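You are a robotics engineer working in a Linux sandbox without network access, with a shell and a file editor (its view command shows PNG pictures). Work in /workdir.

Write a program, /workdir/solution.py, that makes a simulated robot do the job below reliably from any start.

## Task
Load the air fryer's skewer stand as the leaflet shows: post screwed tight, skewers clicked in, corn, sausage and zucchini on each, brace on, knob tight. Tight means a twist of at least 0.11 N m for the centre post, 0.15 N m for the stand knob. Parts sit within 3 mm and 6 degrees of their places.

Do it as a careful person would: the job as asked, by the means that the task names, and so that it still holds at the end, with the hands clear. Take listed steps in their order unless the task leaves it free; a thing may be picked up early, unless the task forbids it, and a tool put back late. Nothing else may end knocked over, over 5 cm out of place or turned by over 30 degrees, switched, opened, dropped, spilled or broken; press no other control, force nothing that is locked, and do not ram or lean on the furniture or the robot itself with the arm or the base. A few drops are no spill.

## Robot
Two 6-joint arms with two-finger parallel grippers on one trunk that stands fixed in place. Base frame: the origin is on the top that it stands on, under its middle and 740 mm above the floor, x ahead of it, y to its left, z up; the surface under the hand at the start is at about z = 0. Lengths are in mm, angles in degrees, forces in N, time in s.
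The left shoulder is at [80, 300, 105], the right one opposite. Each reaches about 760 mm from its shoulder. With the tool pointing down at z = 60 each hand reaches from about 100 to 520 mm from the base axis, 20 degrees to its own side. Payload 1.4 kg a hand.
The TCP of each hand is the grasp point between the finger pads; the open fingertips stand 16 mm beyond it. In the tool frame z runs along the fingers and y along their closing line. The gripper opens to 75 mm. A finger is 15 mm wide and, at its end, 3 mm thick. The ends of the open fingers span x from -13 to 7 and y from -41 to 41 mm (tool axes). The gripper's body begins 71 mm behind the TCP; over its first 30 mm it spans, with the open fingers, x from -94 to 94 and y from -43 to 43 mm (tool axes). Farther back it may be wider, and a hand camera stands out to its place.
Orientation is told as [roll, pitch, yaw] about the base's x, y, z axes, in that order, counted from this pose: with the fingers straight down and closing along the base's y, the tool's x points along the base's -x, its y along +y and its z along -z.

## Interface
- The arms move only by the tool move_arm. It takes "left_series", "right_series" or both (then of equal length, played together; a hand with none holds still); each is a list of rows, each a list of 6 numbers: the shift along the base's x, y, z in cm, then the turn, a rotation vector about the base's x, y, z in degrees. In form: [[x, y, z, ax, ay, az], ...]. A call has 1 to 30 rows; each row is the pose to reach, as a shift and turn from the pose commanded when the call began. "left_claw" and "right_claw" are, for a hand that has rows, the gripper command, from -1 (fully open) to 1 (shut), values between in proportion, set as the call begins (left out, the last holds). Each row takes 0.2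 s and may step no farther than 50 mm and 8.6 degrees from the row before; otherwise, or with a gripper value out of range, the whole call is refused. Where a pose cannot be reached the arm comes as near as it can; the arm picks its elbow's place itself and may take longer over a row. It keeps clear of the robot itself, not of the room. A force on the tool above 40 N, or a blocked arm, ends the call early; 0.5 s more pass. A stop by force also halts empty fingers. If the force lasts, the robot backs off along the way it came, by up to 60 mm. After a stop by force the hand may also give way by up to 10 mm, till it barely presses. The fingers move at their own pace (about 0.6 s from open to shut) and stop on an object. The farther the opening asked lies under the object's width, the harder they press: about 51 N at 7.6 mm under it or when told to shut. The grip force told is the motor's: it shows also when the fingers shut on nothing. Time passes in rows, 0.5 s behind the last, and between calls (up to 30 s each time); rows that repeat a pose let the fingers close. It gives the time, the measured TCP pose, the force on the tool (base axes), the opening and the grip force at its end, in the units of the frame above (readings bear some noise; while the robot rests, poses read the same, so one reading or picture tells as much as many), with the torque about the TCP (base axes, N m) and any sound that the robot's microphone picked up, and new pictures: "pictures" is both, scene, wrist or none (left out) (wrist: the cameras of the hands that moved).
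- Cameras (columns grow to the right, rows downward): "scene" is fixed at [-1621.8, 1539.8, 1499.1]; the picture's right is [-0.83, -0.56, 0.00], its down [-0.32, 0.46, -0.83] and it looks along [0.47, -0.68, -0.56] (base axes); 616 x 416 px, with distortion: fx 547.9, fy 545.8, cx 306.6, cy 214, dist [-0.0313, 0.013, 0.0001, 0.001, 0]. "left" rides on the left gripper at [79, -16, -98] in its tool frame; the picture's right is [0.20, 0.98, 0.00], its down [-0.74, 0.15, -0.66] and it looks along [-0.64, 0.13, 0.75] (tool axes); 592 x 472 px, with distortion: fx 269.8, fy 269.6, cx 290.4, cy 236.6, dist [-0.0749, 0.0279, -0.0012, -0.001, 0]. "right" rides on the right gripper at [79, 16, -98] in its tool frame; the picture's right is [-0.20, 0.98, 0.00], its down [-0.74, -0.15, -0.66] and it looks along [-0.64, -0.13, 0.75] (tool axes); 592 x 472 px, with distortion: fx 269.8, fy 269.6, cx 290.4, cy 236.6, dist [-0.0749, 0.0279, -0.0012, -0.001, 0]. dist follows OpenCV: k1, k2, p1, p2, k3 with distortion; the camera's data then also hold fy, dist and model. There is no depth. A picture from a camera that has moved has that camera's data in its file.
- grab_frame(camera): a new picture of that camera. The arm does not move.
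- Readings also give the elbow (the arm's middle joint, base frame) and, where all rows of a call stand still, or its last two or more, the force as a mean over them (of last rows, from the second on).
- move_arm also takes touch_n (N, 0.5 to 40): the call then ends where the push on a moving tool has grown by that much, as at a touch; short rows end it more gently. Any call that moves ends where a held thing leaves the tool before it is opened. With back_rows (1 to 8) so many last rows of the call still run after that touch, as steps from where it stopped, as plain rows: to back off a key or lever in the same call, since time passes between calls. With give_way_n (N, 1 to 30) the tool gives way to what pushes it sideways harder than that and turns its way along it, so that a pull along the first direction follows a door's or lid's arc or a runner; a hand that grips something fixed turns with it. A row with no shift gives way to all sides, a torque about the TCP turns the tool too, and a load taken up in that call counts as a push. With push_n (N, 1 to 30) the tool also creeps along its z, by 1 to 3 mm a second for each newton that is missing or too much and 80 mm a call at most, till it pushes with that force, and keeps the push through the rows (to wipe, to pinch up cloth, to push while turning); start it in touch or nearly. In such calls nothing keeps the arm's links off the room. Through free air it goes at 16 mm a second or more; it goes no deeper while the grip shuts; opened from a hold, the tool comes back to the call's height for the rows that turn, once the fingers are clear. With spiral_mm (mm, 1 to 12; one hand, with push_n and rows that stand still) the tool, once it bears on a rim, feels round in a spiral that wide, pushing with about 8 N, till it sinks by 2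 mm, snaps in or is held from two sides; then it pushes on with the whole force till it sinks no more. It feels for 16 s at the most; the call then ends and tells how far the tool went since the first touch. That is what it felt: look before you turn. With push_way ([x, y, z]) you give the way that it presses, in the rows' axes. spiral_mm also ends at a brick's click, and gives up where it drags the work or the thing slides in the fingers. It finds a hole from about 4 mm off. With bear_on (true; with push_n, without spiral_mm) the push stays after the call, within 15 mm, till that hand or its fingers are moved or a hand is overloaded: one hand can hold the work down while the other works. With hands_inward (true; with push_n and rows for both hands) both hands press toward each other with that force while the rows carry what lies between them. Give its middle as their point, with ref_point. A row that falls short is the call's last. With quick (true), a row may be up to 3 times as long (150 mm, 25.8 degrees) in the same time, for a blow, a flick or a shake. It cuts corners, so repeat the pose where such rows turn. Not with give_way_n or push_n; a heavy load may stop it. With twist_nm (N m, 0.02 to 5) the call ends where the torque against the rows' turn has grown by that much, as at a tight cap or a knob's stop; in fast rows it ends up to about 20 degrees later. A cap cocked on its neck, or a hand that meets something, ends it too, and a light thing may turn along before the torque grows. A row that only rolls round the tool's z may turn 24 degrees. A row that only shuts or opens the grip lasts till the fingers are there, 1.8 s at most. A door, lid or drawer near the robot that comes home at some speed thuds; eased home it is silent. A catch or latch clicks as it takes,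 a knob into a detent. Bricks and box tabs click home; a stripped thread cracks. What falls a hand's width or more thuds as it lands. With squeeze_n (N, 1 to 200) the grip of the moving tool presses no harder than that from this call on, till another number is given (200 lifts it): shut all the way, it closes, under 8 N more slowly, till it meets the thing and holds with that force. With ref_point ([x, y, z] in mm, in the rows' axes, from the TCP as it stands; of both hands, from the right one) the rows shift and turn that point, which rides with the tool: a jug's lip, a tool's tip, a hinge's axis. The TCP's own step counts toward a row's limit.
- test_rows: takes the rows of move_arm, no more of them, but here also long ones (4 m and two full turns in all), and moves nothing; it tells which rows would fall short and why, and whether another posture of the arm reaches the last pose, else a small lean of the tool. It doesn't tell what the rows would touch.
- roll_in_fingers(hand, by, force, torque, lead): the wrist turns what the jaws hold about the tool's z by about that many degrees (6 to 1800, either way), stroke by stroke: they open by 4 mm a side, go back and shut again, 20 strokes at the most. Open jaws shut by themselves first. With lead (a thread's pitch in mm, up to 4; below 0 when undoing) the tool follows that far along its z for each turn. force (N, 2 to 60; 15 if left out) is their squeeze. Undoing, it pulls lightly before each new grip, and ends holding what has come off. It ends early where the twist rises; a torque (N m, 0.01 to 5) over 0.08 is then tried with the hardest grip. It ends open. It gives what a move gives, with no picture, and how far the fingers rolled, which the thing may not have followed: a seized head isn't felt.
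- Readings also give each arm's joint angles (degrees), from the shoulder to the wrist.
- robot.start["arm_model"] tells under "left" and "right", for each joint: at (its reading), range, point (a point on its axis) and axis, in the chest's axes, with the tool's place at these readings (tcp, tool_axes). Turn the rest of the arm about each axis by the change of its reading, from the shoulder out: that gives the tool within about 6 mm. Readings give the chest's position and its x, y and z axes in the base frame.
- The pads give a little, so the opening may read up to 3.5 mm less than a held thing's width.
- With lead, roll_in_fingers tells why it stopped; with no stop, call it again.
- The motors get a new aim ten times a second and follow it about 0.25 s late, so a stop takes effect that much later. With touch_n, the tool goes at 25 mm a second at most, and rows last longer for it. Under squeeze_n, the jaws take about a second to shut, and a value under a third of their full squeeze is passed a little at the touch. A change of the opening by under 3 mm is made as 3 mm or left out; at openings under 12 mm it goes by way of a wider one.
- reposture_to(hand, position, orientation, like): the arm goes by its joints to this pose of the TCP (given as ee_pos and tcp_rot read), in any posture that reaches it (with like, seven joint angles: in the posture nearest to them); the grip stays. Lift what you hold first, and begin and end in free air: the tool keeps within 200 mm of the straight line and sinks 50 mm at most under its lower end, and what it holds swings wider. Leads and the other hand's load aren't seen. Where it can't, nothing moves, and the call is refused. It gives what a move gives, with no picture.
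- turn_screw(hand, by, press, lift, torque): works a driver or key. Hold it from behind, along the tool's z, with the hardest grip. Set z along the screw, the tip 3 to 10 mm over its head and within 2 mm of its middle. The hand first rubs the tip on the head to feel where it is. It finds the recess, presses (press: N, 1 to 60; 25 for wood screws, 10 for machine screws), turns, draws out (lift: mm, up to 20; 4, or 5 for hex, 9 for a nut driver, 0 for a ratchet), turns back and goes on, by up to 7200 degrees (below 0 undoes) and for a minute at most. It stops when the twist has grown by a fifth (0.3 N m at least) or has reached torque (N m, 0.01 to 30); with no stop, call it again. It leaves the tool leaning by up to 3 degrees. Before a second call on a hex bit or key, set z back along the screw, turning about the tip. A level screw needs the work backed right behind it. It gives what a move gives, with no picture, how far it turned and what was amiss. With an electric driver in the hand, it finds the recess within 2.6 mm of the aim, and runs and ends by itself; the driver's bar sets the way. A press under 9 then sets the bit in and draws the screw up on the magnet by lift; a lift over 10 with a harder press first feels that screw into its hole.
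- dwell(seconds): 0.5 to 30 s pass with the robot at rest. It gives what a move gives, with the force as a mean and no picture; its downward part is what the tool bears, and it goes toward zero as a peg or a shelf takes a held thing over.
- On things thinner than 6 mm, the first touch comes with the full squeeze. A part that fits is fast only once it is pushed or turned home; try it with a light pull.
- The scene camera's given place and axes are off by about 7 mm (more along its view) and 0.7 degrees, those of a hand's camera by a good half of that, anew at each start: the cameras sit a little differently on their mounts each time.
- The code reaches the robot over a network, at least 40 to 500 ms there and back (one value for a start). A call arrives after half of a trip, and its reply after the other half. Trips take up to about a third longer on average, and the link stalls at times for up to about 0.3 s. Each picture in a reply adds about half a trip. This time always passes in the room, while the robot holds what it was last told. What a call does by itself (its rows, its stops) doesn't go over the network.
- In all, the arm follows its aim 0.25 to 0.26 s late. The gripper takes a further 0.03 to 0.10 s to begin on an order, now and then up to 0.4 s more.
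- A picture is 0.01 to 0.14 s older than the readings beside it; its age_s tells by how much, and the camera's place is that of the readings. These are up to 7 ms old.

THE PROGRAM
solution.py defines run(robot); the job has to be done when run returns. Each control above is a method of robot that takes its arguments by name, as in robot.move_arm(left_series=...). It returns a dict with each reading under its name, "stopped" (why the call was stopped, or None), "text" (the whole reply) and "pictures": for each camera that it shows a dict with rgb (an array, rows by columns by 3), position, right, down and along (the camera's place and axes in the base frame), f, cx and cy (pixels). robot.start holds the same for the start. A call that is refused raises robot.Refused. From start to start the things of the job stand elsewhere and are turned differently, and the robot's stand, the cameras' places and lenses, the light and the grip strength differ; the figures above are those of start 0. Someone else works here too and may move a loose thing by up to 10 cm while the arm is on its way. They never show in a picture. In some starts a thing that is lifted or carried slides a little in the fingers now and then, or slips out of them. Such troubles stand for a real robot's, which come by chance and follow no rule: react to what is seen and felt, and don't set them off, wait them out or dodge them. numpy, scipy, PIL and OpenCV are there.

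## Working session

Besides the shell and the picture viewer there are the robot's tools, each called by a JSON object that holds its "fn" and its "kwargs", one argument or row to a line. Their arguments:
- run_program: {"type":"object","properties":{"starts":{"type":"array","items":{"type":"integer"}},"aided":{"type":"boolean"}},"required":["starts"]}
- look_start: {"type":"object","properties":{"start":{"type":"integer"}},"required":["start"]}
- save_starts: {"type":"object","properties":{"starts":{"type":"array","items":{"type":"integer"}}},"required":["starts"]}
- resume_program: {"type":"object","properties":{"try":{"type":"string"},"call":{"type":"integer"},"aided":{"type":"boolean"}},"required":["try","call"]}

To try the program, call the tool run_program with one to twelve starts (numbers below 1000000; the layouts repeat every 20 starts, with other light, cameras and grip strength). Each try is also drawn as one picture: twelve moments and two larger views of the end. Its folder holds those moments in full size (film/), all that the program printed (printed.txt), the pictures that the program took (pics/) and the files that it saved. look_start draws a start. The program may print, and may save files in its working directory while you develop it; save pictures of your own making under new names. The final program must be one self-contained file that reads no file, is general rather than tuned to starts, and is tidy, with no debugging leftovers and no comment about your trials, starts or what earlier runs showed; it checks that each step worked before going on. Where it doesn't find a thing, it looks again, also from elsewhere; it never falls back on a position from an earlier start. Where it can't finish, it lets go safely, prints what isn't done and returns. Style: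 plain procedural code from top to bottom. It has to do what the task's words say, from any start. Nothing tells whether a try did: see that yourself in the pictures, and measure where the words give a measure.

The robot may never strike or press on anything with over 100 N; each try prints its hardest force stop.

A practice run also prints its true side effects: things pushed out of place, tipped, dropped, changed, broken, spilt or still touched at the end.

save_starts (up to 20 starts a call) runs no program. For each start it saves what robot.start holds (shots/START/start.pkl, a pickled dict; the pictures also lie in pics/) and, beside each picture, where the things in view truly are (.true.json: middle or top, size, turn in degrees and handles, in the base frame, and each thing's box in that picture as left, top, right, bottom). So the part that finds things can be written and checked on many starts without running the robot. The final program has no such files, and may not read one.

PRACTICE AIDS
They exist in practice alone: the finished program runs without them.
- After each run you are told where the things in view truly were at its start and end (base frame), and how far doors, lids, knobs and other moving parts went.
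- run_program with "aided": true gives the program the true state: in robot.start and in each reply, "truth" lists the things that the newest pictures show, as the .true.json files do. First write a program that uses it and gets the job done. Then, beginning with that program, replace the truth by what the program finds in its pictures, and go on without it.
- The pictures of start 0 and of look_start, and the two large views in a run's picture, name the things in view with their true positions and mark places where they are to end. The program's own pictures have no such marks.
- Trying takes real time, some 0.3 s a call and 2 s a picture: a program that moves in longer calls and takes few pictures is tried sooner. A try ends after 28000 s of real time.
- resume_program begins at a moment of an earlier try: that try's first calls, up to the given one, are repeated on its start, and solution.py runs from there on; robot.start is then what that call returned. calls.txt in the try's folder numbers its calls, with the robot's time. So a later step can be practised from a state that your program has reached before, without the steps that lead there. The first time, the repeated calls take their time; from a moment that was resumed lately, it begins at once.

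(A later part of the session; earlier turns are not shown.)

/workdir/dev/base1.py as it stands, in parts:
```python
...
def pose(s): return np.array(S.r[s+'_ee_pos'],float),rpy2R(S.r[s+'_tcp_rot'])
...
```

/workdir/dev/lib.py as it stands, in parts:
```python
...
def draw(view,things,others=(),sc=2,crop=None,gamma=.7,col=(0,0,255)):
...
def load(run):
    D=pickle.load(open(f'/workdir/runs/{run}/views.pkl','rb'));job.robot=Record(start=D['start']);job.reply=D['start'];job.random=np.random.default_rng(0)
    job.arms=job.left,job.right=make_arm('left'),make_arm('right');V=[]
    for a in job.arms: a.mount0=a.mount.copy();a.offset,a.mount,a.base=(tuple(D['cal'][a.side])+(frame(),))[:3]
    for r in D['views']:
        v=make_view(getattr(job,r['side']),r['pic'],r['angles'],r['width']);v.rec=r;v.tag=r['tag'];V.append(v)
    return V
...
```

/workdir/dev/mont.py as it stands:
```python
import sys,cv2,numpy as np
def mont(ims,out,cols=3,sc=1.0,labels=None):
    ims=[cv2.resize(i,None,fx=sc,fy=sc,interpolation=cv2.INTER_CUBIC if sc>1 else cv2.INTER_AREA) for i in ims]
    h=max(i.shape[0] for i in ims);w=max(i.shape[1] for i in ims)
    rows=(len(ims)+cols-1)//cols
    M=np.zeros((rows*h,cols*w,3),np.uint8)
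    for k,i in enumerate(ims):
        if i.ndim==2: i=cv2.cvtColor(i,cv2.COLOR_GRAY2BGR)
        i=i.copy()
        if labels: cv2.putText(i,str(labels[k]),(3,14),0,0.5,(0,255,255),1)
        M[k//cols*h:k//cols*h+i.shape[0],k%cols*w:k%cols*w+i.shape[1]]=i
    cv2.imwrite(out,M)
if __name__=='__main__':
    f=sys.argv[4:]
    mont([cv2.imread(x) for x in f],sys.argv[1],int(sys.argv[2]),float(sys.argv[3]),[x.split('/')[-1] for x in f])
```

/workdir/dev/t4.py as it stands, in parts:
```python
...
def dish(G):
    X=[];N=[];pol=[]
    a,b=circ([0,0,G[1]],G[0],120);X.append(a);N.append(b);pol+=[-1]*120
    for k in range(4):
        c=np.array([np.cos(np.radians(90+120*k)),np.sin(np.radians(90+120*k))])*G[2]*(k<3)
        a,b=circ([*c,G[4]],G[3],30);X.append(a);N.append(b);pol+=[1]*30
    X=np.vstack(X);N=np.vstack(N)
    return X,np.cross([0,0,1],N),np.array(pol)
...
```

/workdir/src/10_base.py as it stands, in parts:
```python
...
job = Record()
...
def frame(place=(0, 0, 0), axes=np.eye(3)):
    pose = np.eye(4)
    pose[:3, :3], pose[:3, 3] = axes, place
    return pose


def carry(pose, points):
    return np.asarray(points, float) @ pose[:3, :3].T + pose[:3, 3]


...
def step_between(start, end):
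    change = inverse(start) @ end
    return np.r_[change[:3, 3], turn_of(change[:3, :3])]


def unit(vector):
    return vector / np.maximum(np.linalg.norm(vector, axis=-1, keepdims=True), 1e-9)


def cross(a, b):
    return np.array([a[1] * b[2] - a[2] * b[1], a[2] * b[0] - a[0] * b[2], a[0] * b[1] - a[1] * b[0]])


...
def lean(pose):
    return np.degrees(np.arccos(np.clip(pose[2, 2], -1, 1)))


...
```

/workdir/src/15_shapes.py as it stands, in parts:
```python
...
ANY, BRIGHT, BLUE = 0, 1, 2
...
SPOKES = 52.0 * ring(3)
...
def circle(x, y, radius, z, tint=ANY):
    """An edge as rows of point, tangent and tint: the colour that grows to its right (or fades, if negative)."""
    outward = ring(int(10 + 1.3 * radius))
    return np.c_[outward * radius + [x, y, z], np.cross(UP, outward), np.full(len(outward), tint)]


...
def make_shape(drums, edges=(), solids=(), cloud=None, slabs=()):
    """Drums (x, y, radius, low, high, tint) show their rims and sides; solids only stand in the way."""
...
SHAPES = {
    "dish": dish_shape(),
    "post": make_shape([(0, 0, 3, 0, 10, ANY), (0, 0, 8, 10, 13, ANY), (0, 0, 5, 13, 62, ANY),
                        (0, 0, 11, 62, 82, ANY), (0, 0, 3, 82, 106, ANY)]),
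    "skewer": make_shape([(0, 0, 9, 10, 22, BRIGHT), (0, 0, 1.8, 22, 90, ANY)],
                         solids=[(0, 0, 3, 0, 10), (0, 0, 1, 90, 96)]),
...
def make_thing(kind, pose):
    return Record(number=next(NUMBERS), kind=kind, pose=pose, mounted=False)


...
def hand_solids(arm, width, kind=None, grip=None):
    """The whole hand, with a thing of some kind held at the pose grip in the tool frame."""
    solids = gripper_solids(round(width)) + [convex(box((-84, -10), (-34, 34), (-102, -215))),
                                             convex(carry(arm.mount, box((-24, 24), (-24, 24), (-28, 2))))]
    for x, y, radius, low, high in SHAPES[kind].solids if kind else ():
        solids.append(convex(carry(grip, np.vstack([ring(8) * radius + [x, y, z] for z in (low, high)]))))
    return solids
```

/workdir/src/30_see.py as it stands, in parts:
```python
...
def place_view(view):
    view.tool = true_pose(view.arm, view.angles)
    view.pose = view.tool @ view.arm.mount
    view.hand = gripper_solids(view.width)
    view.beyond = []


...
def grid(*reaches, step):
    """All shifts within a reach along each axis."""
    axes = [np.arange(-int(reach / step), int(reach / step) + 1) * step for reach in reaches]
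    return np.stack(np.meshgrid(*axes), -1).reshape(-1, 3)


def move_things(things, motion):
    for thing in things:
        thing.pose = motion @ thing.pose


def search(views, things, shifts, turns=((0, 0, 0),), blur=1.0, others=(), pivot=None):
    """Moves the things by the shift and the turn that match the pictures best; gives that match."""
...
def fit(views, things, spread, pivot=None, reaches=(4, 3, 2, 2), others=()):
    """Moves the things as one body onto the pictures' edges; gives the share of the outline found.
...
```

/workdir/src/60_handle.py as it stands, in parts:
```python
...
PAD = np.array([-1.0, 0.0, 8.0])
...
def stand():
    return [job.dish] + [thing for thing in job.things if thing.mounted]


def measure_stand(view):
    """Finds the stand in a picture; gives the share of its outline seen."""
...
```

```bash
cd /workdir; cut -c1-230 runs/011_start28/log.txt; ls runs/011_start28/*.jpg
```

```text
[32 c14] cal left [ 0.    0.15 -0.09 -0.06 -0.48 -3.  ] [ 0.    0.   -0.14  0.68 -0.69  0.  ] [294.09 -16.17] 10.294712217014872 5 5
[65 c25] cal right [ 0.    0.06  0.27  3.04  3.41 -0.54] [ 0.    0.   -2.89 -0.23 -1.09  0.  ] [285.93 -21.1 ] 10.173948790270815 5 5
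[131 c52] cal right [ 0.    0.64 -0.06  2.88  3.37 -0.49] [ 0.    0.   -2.93 -0.28 -1.16  0.  ] [288.17 -20.61] 10.015970932732742 9 9
[156 c64] cal left [ 0.    0.29 -0.08 -0.2  -0.38 -2.95] [ 0.    0.    0.13  0.66 -0.69  0.  ] [295.3  -16.06] 10.431452849785812 10 10
[156 c64] dish [288.96 -21.25   0.  ] 9.85499782870666
[156 c64] CHECKPOINT cal call 64
[156 c64] real 168.68923807144165
[156 c64] plan skewer 16.1698574449696 tilt 9.999999999999972
[166 c67] seen skewer 0.75 [372.55 287.45  12.81] lean 0.2 h -1.1 truth [370.0, 291.0, 61.0] z 13.0 tilt 0 yaw -90.0
[178 c72] picked dq [-0.09 -0.7  -0.17  0.14 -0.06 -0.24] F [2.4, -0.8, 0.5] T [-0.01, 0.0, 0.07] w 2.8 g 55.3
[178 c72] CHECKPOINT picked0 call 72
[187 c75] own stand dish 0.92 [288.92 -20.78  -0.28] lean 0.1 h 9.2 truth [295.0, -15.0, 9.0] z 0.0 tilt 0 yaw -79.0
[187 c76] side stand dish 0.96 [290.79 -20.78   0.15] lean 0.1 h 9.7 truth [295.0, -15.0, 9.0] z 0.0 tilt 0 yaw -79.0
[187 c76] held skewer 0.58 [340.44  -9.69  48.42] lean 2.8 h -99.6 truth [346.0, -3.0, 96.0] z 47.0 tilt 1 yaw 172.0
[187 c76] offset [-2.72 -0.33 40.72 -2.05  1.92  1.18] change [ 0.87 -0.89  3.5   0.14 -3.7   0.67]
[195 c79] own stand dish 0.89 [289.35 -20.32   0.59] lean 0.2 h 9.5 truth [295.0, -15.0, 9.0] z 0.0 tilt 0 yaw -79.0
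[195 c80] side stand dish 0.94 [290.27 -21.07   0.14] lean 0.1 h 9.6 truth [295.0, -15.0, 9.0] z 0.0 tilt 0 yaw -79.0
[195 c80] held skewer 0.45 [342.02 -14.3   24.53] lean 9.0 h -100.8 truth [344.0, -5.0, 71.0] z 22.0 tilt 4 yaw 171.0
[195 c80] offset [ 2.33  1.93 15.76  6.74 -5.63 -0.33] change [-3.35  0.34  0.18 -0.16  8.49 -0.39]
[203 c83] own stand dish 0.84 [289.28 -19.95   0.49] lean 0.2 h 9.7 truth [295.0, -15.0, 9.0] z 0.0 tilt 0 yaw -79.0
[203 c84] side stand dish 0.95 [290.38 -20.72   0.02] lean 0.1 h 9.7 truth [295.0, -15.0, 9.0] z 0.0 tilt 0 yaw -79.0
[203 c84] held skewer 0.57 [341.49 -12.2   24.58] lean 1.6 h -100.5 truth [348.0, -8.0, 71.0] z 22.0 tilt 4 yaw 171.0
[203 c84] offset [ 0.81  1.19 15.94  1.12 -0.85 -0.17] change [-0.11  0.13  0.18 -0.01  1.34 -0.16]
[214 c87] CHECKPOINT hover0 call 87
[214 c87] settled part [ 0.45 -1.33 16.24 -0.07  0.05 -0.05] dq [-0.05  0.03 -0.04 -0.02 -0.   -0.03] F [-3.7, 3.9, -2.3] T [-0.01, -0.05, 0.0] w 2.8 g 55.3
[218 c88] down 8 part [ 1.47  0.41 11.73  0.31 -0.11  0.15] dq [-0.14  0.1   0.72 -0.5  -0.12 -0.29] F [-1.3, 0.8, -1.2] T [0.01, 0.03, 0.0] w 2.8 g 54.9
[220 c89] down 2 part [ 0.8   1.38  4.24  0.47 -0.23 -0.15] dq [-0.03  0.29  0.07  0.15 -0.09  0.13] F [5.1, -3.9, 2.6] T [-0.01, -0.06, -0.05] w 2.8 g 55.0
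[222 c90] down -4 part [ 0.68  1.28  2.14  0.47 -0.23 -0.25] dq [-0.02  0.4   0.78 -0.67 -0.09  0.23] F [1.2, 0.2, 1.9] T [-0.06, 0.0, -0.03] w 2.8 g 55.1
[224 c91] push 5 part [ 0.17  1.45  1.64  0.15 -0.49 -0.08] dq [ 0.25  1.67  0.8  -0.68  0.24  0.29] F [-2.6, 1.9, 2.6] T [-0.09, -0.08, -0.02] w 2.8 g 55.3
[226 c92] push 10 part [ 1.05  0.64  0.23  0.33 -0.25 -0.16] dq [-0.02  3.11  1.26 -1.19 -0.16  0.09] F [1.2, -1.0, 10.0] T [-0.04, -0.03, -0.04] w 2.8 g 54.9
[228 c93]   !! move_arm None {'heard': 'snap'} []
[228 c93] push 15 part [-1.03 -1.36 -1.04 -0.23  0.17  0.05] dq [ 0.08  4.35  2.01 -2.49 -0.24 -0.03] F [0.6, -1.4, 14.6] T [0.12, 0.09, 0.0] w 2.8 g 55.6
[230 c94] push 20 part [-1.37 -1.19 -1.84 -0.37  0.15 -0.05] dq [ 0.18  5.65  2.82 -3.33 -0.21  0.15] F [-2.0, 2.3, 18.7] T [0.04, -0.06, 0.0] w 2.8 g 55.2
[232 c95] push 25 part [-0.09 -2.29 -2.75 -0.41  0.43 -0.24] dq [-0.11  6.81  3.86 -4.34 -0.49  0.04] F [-1.7, 1.1, 21.6] T [0.03, -0.02, -0.05] w 2.8 g 55.8
[234 c96] push 30 part [-0.97 -2.26 -4.04 -0.47  0.35 -0.34] dq [ 0.04  8.37  4.14 -4.79 -0.46  0.27] F [-2.1, 2.7, 26.1] T [-0.04, -0.11, -0.01] w 2.8 g 54.8
[236 c97] push 0 part [-1.29 -0.79  0.57  0.07  0.07 -0.15] dq [ 0.01  0.42 -0.59  0.18 -0.09  0.16] F [0.3, -0.1, -3.8] T [0.15, 0.18, -0.01] w 2.8 g 55.1
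[236 c98] own stand dish 0.83 [288.75 -20.05   0.48] lean 0.2 h 9.7 truth [295.0, -15.0, 9.0] z 0.0 tilt 0 yaw -79.0
[236 c99] side stand dish 0.91 [289.86 -20.43  -0.04] lean 0.1 h 9.7 truth [295.0, -15.0, 9.0] z 0.0 tilt 0 yaw -79.0
[236 c99] held skewer 0.58 [338.9  -10.    10.44] lean 5.5 h -100.5 truth [347.0, -5.0, 56.0] z 8.0 tilt 0 yaw 172.0
[236 c99] in [-1.1  -1.3   1.81 -4.24  3.71 -0.19]
[238 c100] released dq [ 0.03  0.42 -0.57  0.16 -0.09  0.18] F [0.4, 0.9, -0.9] T [0.03, 0.0, -0.05] w 13.8 g 0.1
[241 c101] CHECKPOINT skewer0 call 101
[241 c101] real 304.12980031967163
[241 c101] plan skewer 16.08196575442393 tilt 9.999999999999972
[251 c105] seen skewer 0.67 [371.59 244.73  12.87] lean 0.2 h -1.1 truth [370.0, 247.0, 61.0] z 13.0 tilt 0 yaw -90.0
[263 c110] picked dq [-0.17 -0.48  0.08  0.01 -0.37 -0.39] F [0.7, -0.3, -1.2] T [-0.02, -0.03, 0.03] w 2.8 g 54.9
[263 c110] CHECKPOINT picked1 call 110
[272 c113] own stand dish 0.91 [288.44 -21.52  -0.14] lean 0.1 h 9.1 truth [295.0, -15.0, 9.0] z 0.0 tilt 0 yaw -79.0
[272 c114] side stand dish 0.89 [290.77 -22.73  -0.14] lean 0.2 h 9.8 truth [295.0, -15.0, 9.0] z 0.0 tilt 0 yaw -79.0
[272 c114] held skewer 0.54 [256.69  23.53  42.31] lean 5.7 h -110.0 truth [262.0, 27.0, 89.0] z 41.0 tilt 1 yaw 162.0
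[272 c114] offset [-4.73 -0.71 34.46 -4.06  4.05  0.91] change [-0.13 -0.9   3.56  0.42 -5.81  0.2 ]
[277 c116] own stand dish 0.91 [289.5  -21.08   0.37] lean 0.1 h 9.3 truth [295.0, -15.0, 9.0] z 0.0 tilt 0 yaw -79.0
[277 c117] side stand dish 0.86 [290.63 -22.54  -0.46] lean 0.1 h 9.9 truth [295.0, -15.0, 9.0] z 0.0 tilt 0 yaw -79.0
[277 c117] held skewer 0.55 [255.13  19.15  23.15] lean 1.6 h -110.8 truth [259.0, 27.0, 70.0] z 21.0 tilt 6 yaw 161.0
[277 c117] offset [ 0.53 -1.31 14.86 -1.21  1.15 -0.11] change [ 0.78  1.62 -1.09  0.05 -1.4  -0.24]
[289 c121] own stand dish 0.91 [290.32 -20.74   0.23] lean 0.1 h 9.4 truth [295.0, -15.0, 9.0] z 0.0 tilt 0 yaw -79.0
[289 c122] side stand dish 0.88 [290.27 -22.52  -0.24] lean 0.2 h 10.1 truth [295.0, -15.0, 9.0] z 0.0 tilt 0 yaw -79.0
[289 c122] held skewer 0.51 [256.24  21.    24.88] lean 0.8 h -110.5 truth [258.0, 29.0, 72.0] z 22.0 tilt 8 yaw 162.0
[289 c122] offset [-1.04 -1.56 16.68 -0.62  0.56  0.11] change [-0.4   0.38  0.34  0.07 -0.69 -0.19]
[300 c125] CHECKPOINT hover1 call 125
[300 c125] settled part [ 0.31 -0.9  16.21 -0.16 -0.    0.04] dq [-0.02 -0.    0.02 -0.06  0.02 -0.04] F [-1.0, 1.7, -1.2] T [0.03, 0.0, 0.0] w 2.8 g 54.8
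[303 c126] down 8 part [ 0.52  0.04 10.24  0.31  0.13  0.26] dq [-0.25  0.25  0.21 -0.26 -0.42 -0.4 ] F [0.1, 1.0, 1.8] T [0.02, -0.02, -0.01] w 2.8 g 54.8
[306 c127] down 2 part [-0.23  0.59  9.91  0.51 -0.61 -0.11] dq [ 0.27  1.14  0.4  -0.8   0.34  0.28] F [-2.3, 3.9, 2.5] T [-0.02, -0.01, 0.0] w 2.8 g 54.9
[308 c128] down -4 part [ 0.57  0.3   9.44  0.97 -0.83 -0.19] dq [ 0.1   1.97  0.66 -1.38  0.24  0.2 ] F [-3.0, 5.1, 6.9] T [0.01, -0.05, 0.02] w 2.8 g 55.0
[308 c129] own stand dish 0.9 [289.51 -21.51  -0.64] lean 0.1 h 9.3 truth [295.0, -15.0, 9.0] z 0.0 tilt 0 yaw -79.0
[308 c130] side stand dish 0.86 [290.25 -22.37  -0.43] lean 0.2 h 10.0 truth [295.0, -15.0, 9.0] z 0.0 tilt 0 yaw -79.0
[308 c130] held skewer 0.41 [258.43  17.11  18.24] lean 6.3 h -110.7 truth [259.0, 29.0, 65.0] z 15.0 tilt 10 yaw 162.0
[308 c130] missed [ 0.87  2.31 10.9   4.8  -4.05 -0.06]
runs/011_start28/s0067_seen.jpg
runs/011_start28/s0075_held.jpg
runs/011_start28/s0075_own_stand.jpg
runs/011_start28/s0076_held.jpg
runs/011_start28/s0076_side_stand.jpg
runs/011_start28/s0079_held.jpg
runs/011_start28/s0079_own_stand.jpg
runs/011_start28/s0080_held.jpg
runs/011_start28/s0080_side_stand.jpg
runs/011_start28/s0083_held.jpg
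runs/011_start28/s0083_own_stand.jpg
runs/011_start28/s0084_held.jpg
runs/011_start28/s0084_side_stand.jpg
runs/011_start28/s0098_held.jpg
runs/011_start28/s0098_own_stand.jpg
runs/011_start28/s0099_held.jpg
runs/011_start28/s0099_side_stand.jpg
runs/011_start28/s0105_seen.jpg
runs/011_start28/s0113_held.jpg
runs/011_start28/s0113_own_stand.jpg
runs/011_start28/s0114_held.jpg
runs/011_start28/s0114_side_stand.jpg
runs/011_start28/s0116_held.jpg
runs/011_start28/s0116_own_stand.jpg
runs/011_start28/s0117_held.jpg
runs/011_start28/s0117_side_stand.jpg
runs/011_start28/s0121_held.jpg
runs/011_start28/s0121_own_stand.jpg
runs/011_start28/s0122_held.jpg
runs/011_start28/s0122_side_stand.jpg
runs/011_start28/s0129_held.jpg
runs/011_start28/s0129_own_stand.jpg
runs/011_start28/s0130_held.jpg
runs/011_start28/s0130_side_stand.jpg
```

```bash
cd /workdir/runs/011_start28; python3 ../../dev/mont.py /tmp/m.png 4 0.8 s0075_held.jpg s0076_held.jpg s0079_held.jpg s0080_held.jpg s0113_held.jpg s0114_held.jpg s0121_held.jpg s0122_held.jpg s0075_own_stand.jpg s0076_side_stand.jpg s0113_own_stand.jpg s0114_side_stand.jpg
```

```text
(no output)
```

View /tmp/m.png

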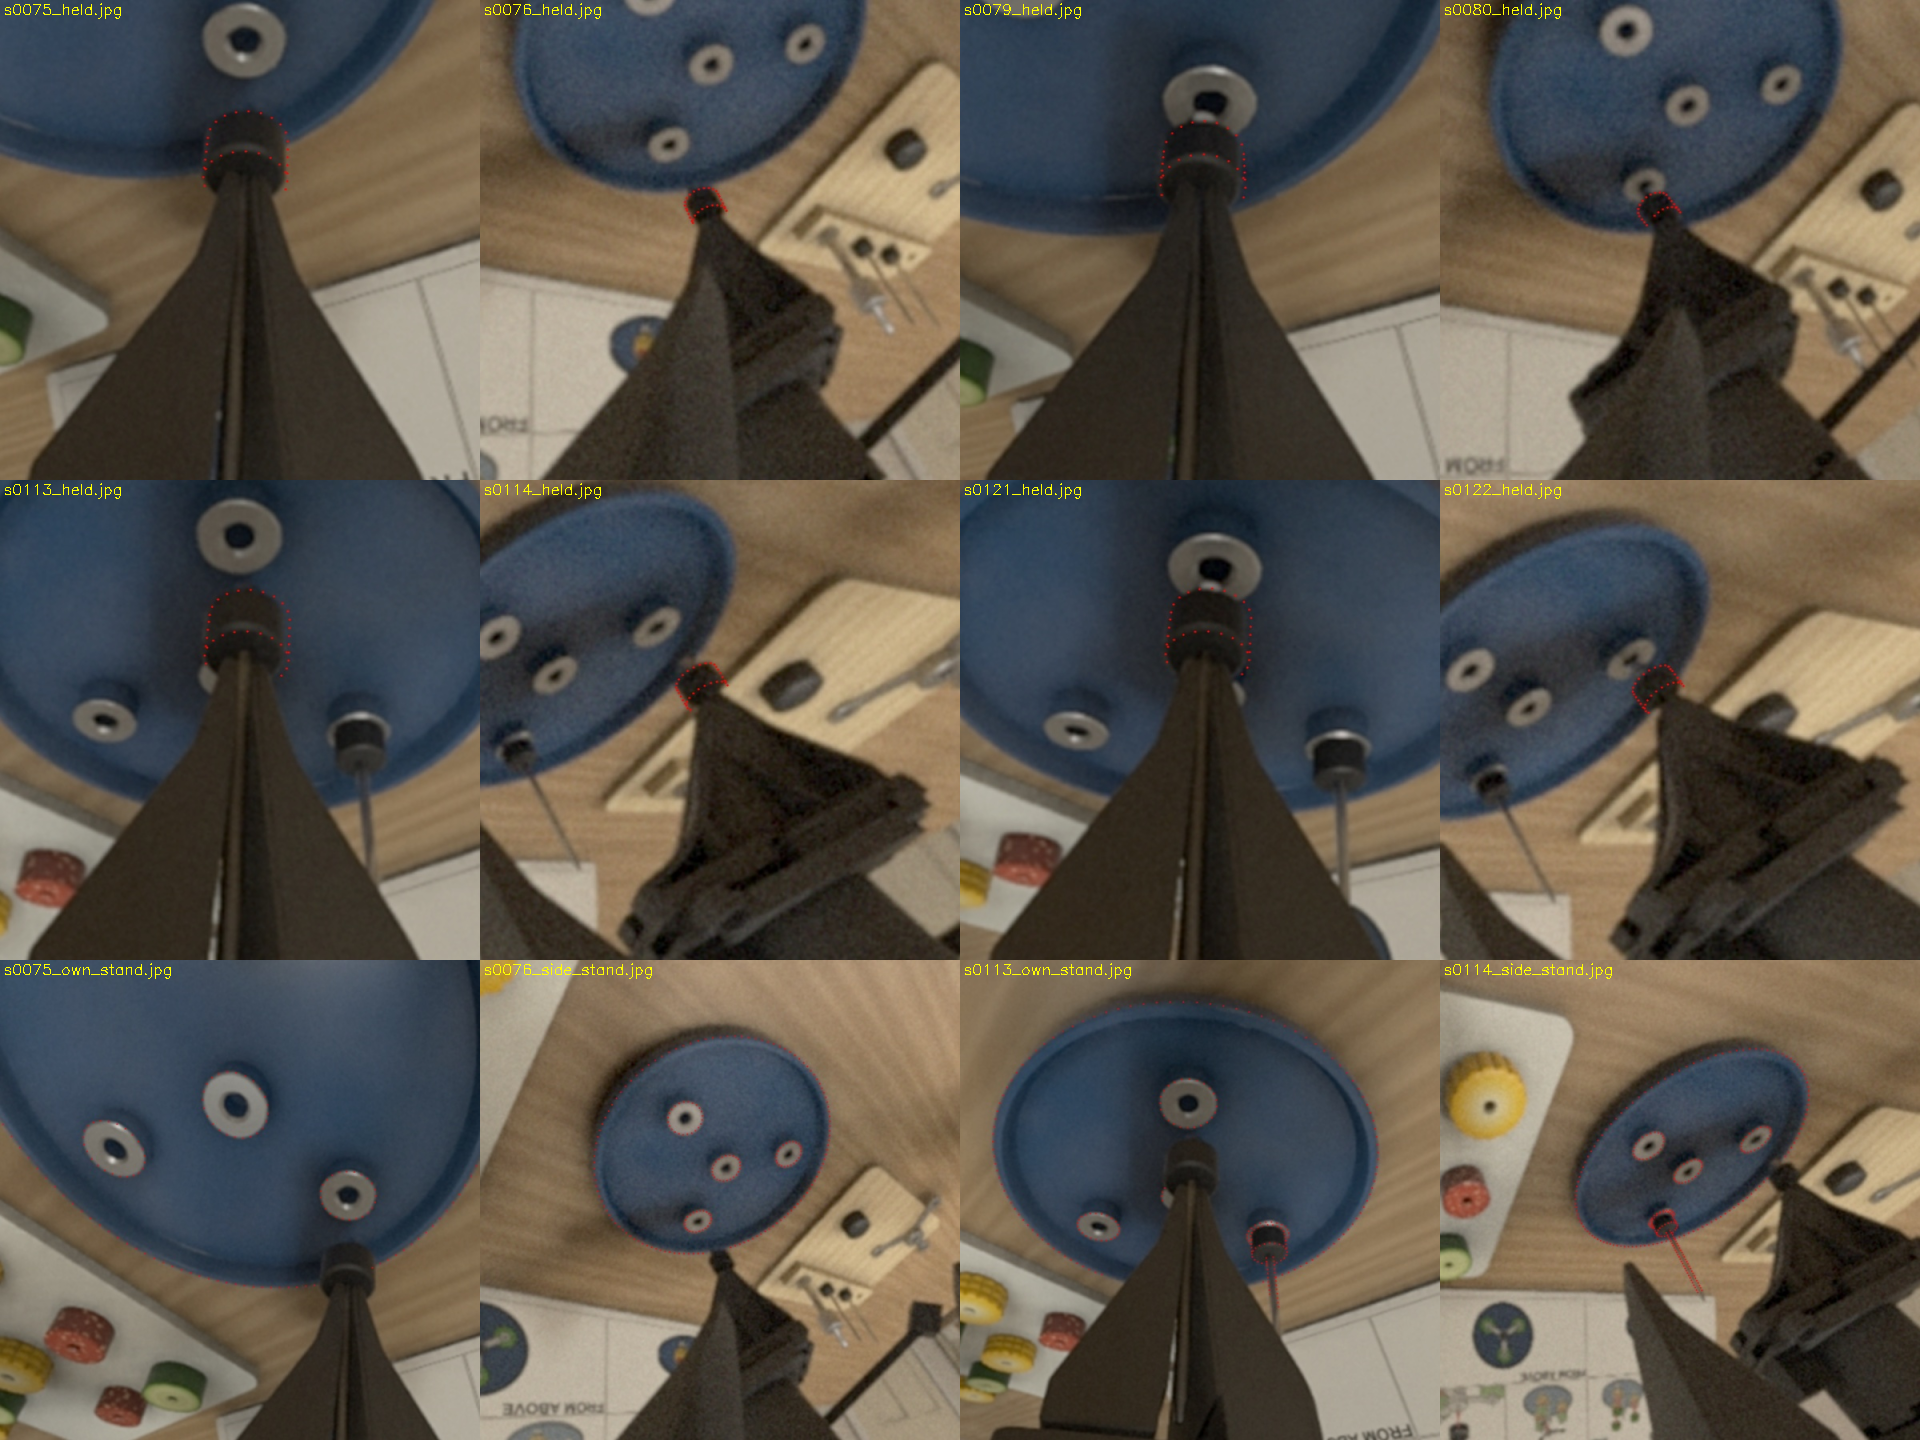

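```bash
cd /workdir; cat >> dev/lib.py <<'E'
def note(*a): pass
def log(*a): print(*a)
def scene(v):
    """restore job.things as at view v"""
    job.things=[]
    for k,p,m,h in v.rec['things']:
        t=make_thing(k,p.copy());t.mounted=m;job.things.append(t)
        if k=='dish': job.dish=t
        if h: v.arm.held=t
E
cat > dev/u10.py <<'E'
exec(open('/workdir/dev/lib.py').read())
V={v.rec['call']:v for v in load('011_start28')}
arm=job.left
grips={k:pickle.load(open(f'/workdir/runs/011_start28/ck_picked{k}.pkl','rb'))[0]['left'].grip for k in (0,1)}
def model(r,b,peg):
    edges=[circle(0,0,r-b,10+b,ANY),circle(0,0,r-b,22-b,ANY)]
    s=make_shape([(0,0,r,10+b,22-b,ANY),(0,0,1.8,22,90,ANY)]+([(0,0,2.8,0.5,10,ANY)] if peg else []),solids=[(0,0,3,0,10),(0,0,1,90,96)])
    s.edges=np.vstack(edges+([circle(0,0,2.5,0.3)] if peg else []));s.solids[0]=(0,0,r-b,10+b,22-b)
    return s
for name,shape in dict(old=SHAPES['skewer'],b0=model(9,0,0),b4=model(9,.4,0),b7=model(9,.7,0),r87=model(8.7,.4,0),peg=model(8.8,.4,1)).items():
  SHAPES['skewer']=shape;print(name);ims=[]
  for c,k in ((75,0),(79,0),(83,0),(98,0),(113,1),(116,1),(121,1),(129,1)):
    v,w=V[c],V[c+1];place_view(v);place_view(w);scene(v);t=arm.held;t.pose=v.tool@grips[k]
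    measure_stand(v);before=job.dish.pose;w.beyond=[(v.tool,hand_solids(arm,3))];measure_stand(w)
    m=before@inverse(job.dish.pose);move_things(stand(),m);w.pose,w.tool=m@w.pose,m@w.tool
    across=v.tool[:3,1];along=unit(cross(across,t.pose[:3,2]));pivot=frame(carry(v.tool,PAD),np.transpose([along,across,cross(along,across)]))
    others=[o for o in job.things if o is not t]
    search([v,w],[t],grid(6,2,8,step=1.0)@pivot[:3,:3].T,others=others)
    sh=fit([v,w],[t],[2,1,2,.3,.3,3],pivot,(3,2,2),others)
    tz=min([x for x in v.rec['truth'] if x['name']=='skewer'],key=lambda x:np.linalg.norm(x['centre']-t.pose[:3,3]))
    loc=carry(inverse(job.dish.pose),t.pose[:3,3])-SPOKES[k]
    print(c,f'{sh:.2f}','grip',step_between(grips[k],inverse(v.tool)@t.pose)[:5],'pos',loc,'lean %.1f'%lean(t.pose),'truth z',tz['foot_top_z'][0],tz['tilt'])
    ims+=[draw(x,[t],others,6,(360,360),.5) for x in (v,w)]
  cv2.imwrite(f'/tmp/m_{name}.png',np.vstack([np.hstack(ims[i:i+4]) for i in range(0,16,4)]))
E
python3 dev/u10.py
```

```text
old
75 0.58 grip [-1.18 -0.06  3.66 -0.02  0.  ] pos [ 1.32  1.43 49.19] lean 0.9 truth z 47.0 1
79 0.48 grip [-1.78 -0.14  4.07 -0.02  0.01] pos [ 0.45 -1.78 23.99] lean 4.0 truth z 22.0 4
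83 0.53 grip [-1.79  0.01  3.96 -0.01  0.02] pos [ 0.13  0.15 24.22] lean 4.8 truth z 22.0 4
98 0.54 grip [-1.13 -0.01 -7.69  0.01 -0.01] pos [-1.34  3.27 -2.76] lean 6.1 truth z 8.0 0
113 0.45 grip [-2.   -1.08  2.54 -0.01 -0.02] pos [ 2.47  2.83 42.07] lean 0.4 truth z 41.0 1
116 0.44 grip [ 0.11 -1.57  2.54 -0.02  0.  ] pos [-1.66 -2.67 23.2 ] lean 5.6 truth z 21.0 6
121 0.46 grip [-1.77 -1.11  1.97  0.02  0.01] pos [ 0.07 -0.82 24.33] lean 7.2 truth z 22.0 8
129 0.40 grip [-1.32 -0.63  3.06 -0.02  0.04] pos [ 1.87 -2.99 19.25] lean 9.2 truth z 15.0 10
b0
75 0.64 grip [-0.8  -0.46  3.63 -0.06 -0.01] pos [ 0.81  1.19 49.15] lean 0.9 truth z 47.0 1
79 0.54 grip [-1.55 -0.26  4.29 -0.01  0.01] pos [ 0.25 -1.94 24.21] lean 4.0 truth z 22.0 4
83 0.51 grip [-1.54 -0.16  4.07 -0.03  0.02] pos [-0.11 -0.03 24.32] lean 4.8 truth z 22.0 4
98 0.54 grip [-1.12 -0.01 -7.69  0.01 -0.01] pos [-1.34  3.27 -2.76] lean 6.1 truth z 8.0 0
113 0.46 grip [-1.92 -1.08  2.56  0.   -0.  ] pos [ 2.43  2.76 42.11] lean 0.4 truth z 41.0 1
116 0.53 grip [-1.55 -1.1   1.58  0.03  0.01] pos [-0.38 -1.56 22.17] lean 5.7 truth z 21.0 6
121 0.49 grip [-1.74 -1.13  1.97  0.02  0.01] pos [ 0.04 -0.83 24.34] lean 7.2 truth z 22.0 8
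129 0.27 grip [-2.29 -5.75 -8.38  0.01  0.  ] pos [-1.52 -1.42  7.24] lean 9.3 truth z 15.0 10
b4
75 0.66 grip [-1.17 -0.94  2.4   0.02 -0.04] pos [ 0.49  1.69 47.91] lean 0.9 truth z 47.0 1
79 0.58 grip [-1.98 -0.74  2.99  0.01 -0.04] pos [-0.01 -1.45 22.87] lean 4.0 truth z 22.0 4
83 0.57 grip [-1.52 -0.03  3.71 -0.03  0.02] pos [-0.   -0.07 23.95] lean 4.8 truth z 22.0 4
98 0.46 grip [-1.28 -0.08 -7.79  0.01 -0.  ] pos [-1.36  3.45 -2.84] lean 6.1 truth z 8.0 0
113 0.57 grip [-1.48 -1.74  2.08  0.03 -0.01] pos [ 1.66  2.7  41.61] lean 0.4 truth z 41.0 1
116 0.51 grip [-1.21 -1.51  1.46  0.03 -0.01] pos [-0.89 -1.65 22.06] lean 5.7 truth z 21.0 6
121 0.61 grip [-1.52 -1.38  1.61  0.02 -0.01] pos [-0.26 -0.94 23.98] lean 7.2 truth z 22.0 8
129 0.51 grip [-1.59 -1.68  1.81  0.02  0.01] pos [ 1.17 -2.45 17.87] lean 9.3 truth z 15.0 10
b7
75 0.71 grip [-1.2  -0.93  1.91 -0.01  0.  ] pos [ 0.52  1.7  47.42] lean 0.9 truth z 47.0 1
79 0.57 grip [-1.69 -1.21  2.73  0.01  0.  ] pos [-0.54 -1.57 22.6 ] lean 4.0 truth z 22.0 4
83 0.59 grip [-1.21 -0.09  3.62 -0.03  0.02] pos [-0.17 -0.34 23.85] lean 4.8 truth z 22.0 4
98 0.35 grip [-1.22 -0.57 -7.53  0.01  0.01] pos [-1.82  3.53 -2.55] lean 6.1 truth z 8.0 0
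113 0.61 grip [-1.44 -1.82  1.66  0.    0.01] pos [ 1.58  2.7  41.19] lean 0.4 truth z 41.0 1
116 0.55 grip [-1.   -1.67  1.17  0.   -0.01] pos [-1.12 -1.78 21.78] lean 5.7 truth z 21.0 6
121 0.55 grip [-1.28 -1.66  1.42 -0.    0.  ] pos [-0.61 -1.03 23.77] lean 7.2 truth z 22.0 8
129 0.49 grip [-1.36 -1.67  1.4  -0.    0.01] pos [ 1.09 -2.71 17.5 ] lean 9.3 truth z 15.0 10
r87
75 0.59 grip [-1.26 -0.36  2.87 -0.03  0.02] pos [ 1.06  1.59 48.39] lean 0.9 truth z 47.0 1
79 0.55 grip [-1.82 -0.75  3.04 -0.03 -0.02] pos [-0.08 -1.59 22.93] lean 4.0 truth z 22.0 4
83 0.58 grip [-1.45 -0.32  3.25 -0.04  0.02] pos [-0.32 -0.   23.5 ] lean 4.8 truth z 22.0 4
98 0.41 grip [-1.38 -0.12 -8.14  0.01  0.  ] pos [-1.38  3.59 -3.18] lean 6.1 truth z 8.0 0
113 0.68 grip [-1.44 -1.77  1.68  0.04 -0.02] pos [ 1.63  2.67 41.2 ] lean 0.4 truth z 41.0 1
116 0.64 grip [-1.07 -1.6   1.19  0.03 -0.02] pos [-1.02 -1.74 21.82] lean 5.7 truth z 21.0 6
121 0.61 grip [-1.25 -1.67  1.46  0.02 -0.02] pos [-0.63 -1.05 23.83] lean 7.2 truth z 22.0 8
129 0.57 grip [-1.48 -1.72  1.45  0.03 -0.  ] pos [ 1.1  -2.58 17.53] lean 9.3 truth z 15.0 10
peg
75 0.63 grip [-1.13 -0.33  3.09 -0.03  0.01] pos [ 1.05  1.46 48.61] lean 0.9 truth z 47.0 1
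79 0.54 grip [-1.72 -0.5   3.1  -0.04 -0.01] pos [ 0.12 -1.77 23.01] lean 4.0 truth z 22.0 4
83 0.58 grip [-1.53 -0.26  3.35 -0.04  0.02] pos [-0.23  0.04 23.61] lean 4.8 truth z 22.0 4
98 0.45 grip [-1.34 -0.14 -8.02  0.01 -0.  ] pos [-1.41  3.54 -3.06] lean 6.1 truth z 8.0 0
113 0.59 grip [-1.39 -1.73  1.68  0.03 -0.01] pos [ 1.63  2.62 41.24] lean 0.4 truth z 41.0 1
116 0.50 grip [-1.08 -1.56  1.21  0.02 -0.02] pos [-0.99 -1.76 21.84] lean 5.7 truth z 21.0 6
121 0.54 grip [-1.28 -1.62  1.57  0.02 -0.02] pos [-0.58 -1.03 23.94] lean 7.2 truth z 22.0 8
129 0.57 grip [-1.44 -1.53  1.39  0.04 -0.  ] pos [ 1.24 -2.72 17.5 ] lean 9.3 truth z 15.0 10
```

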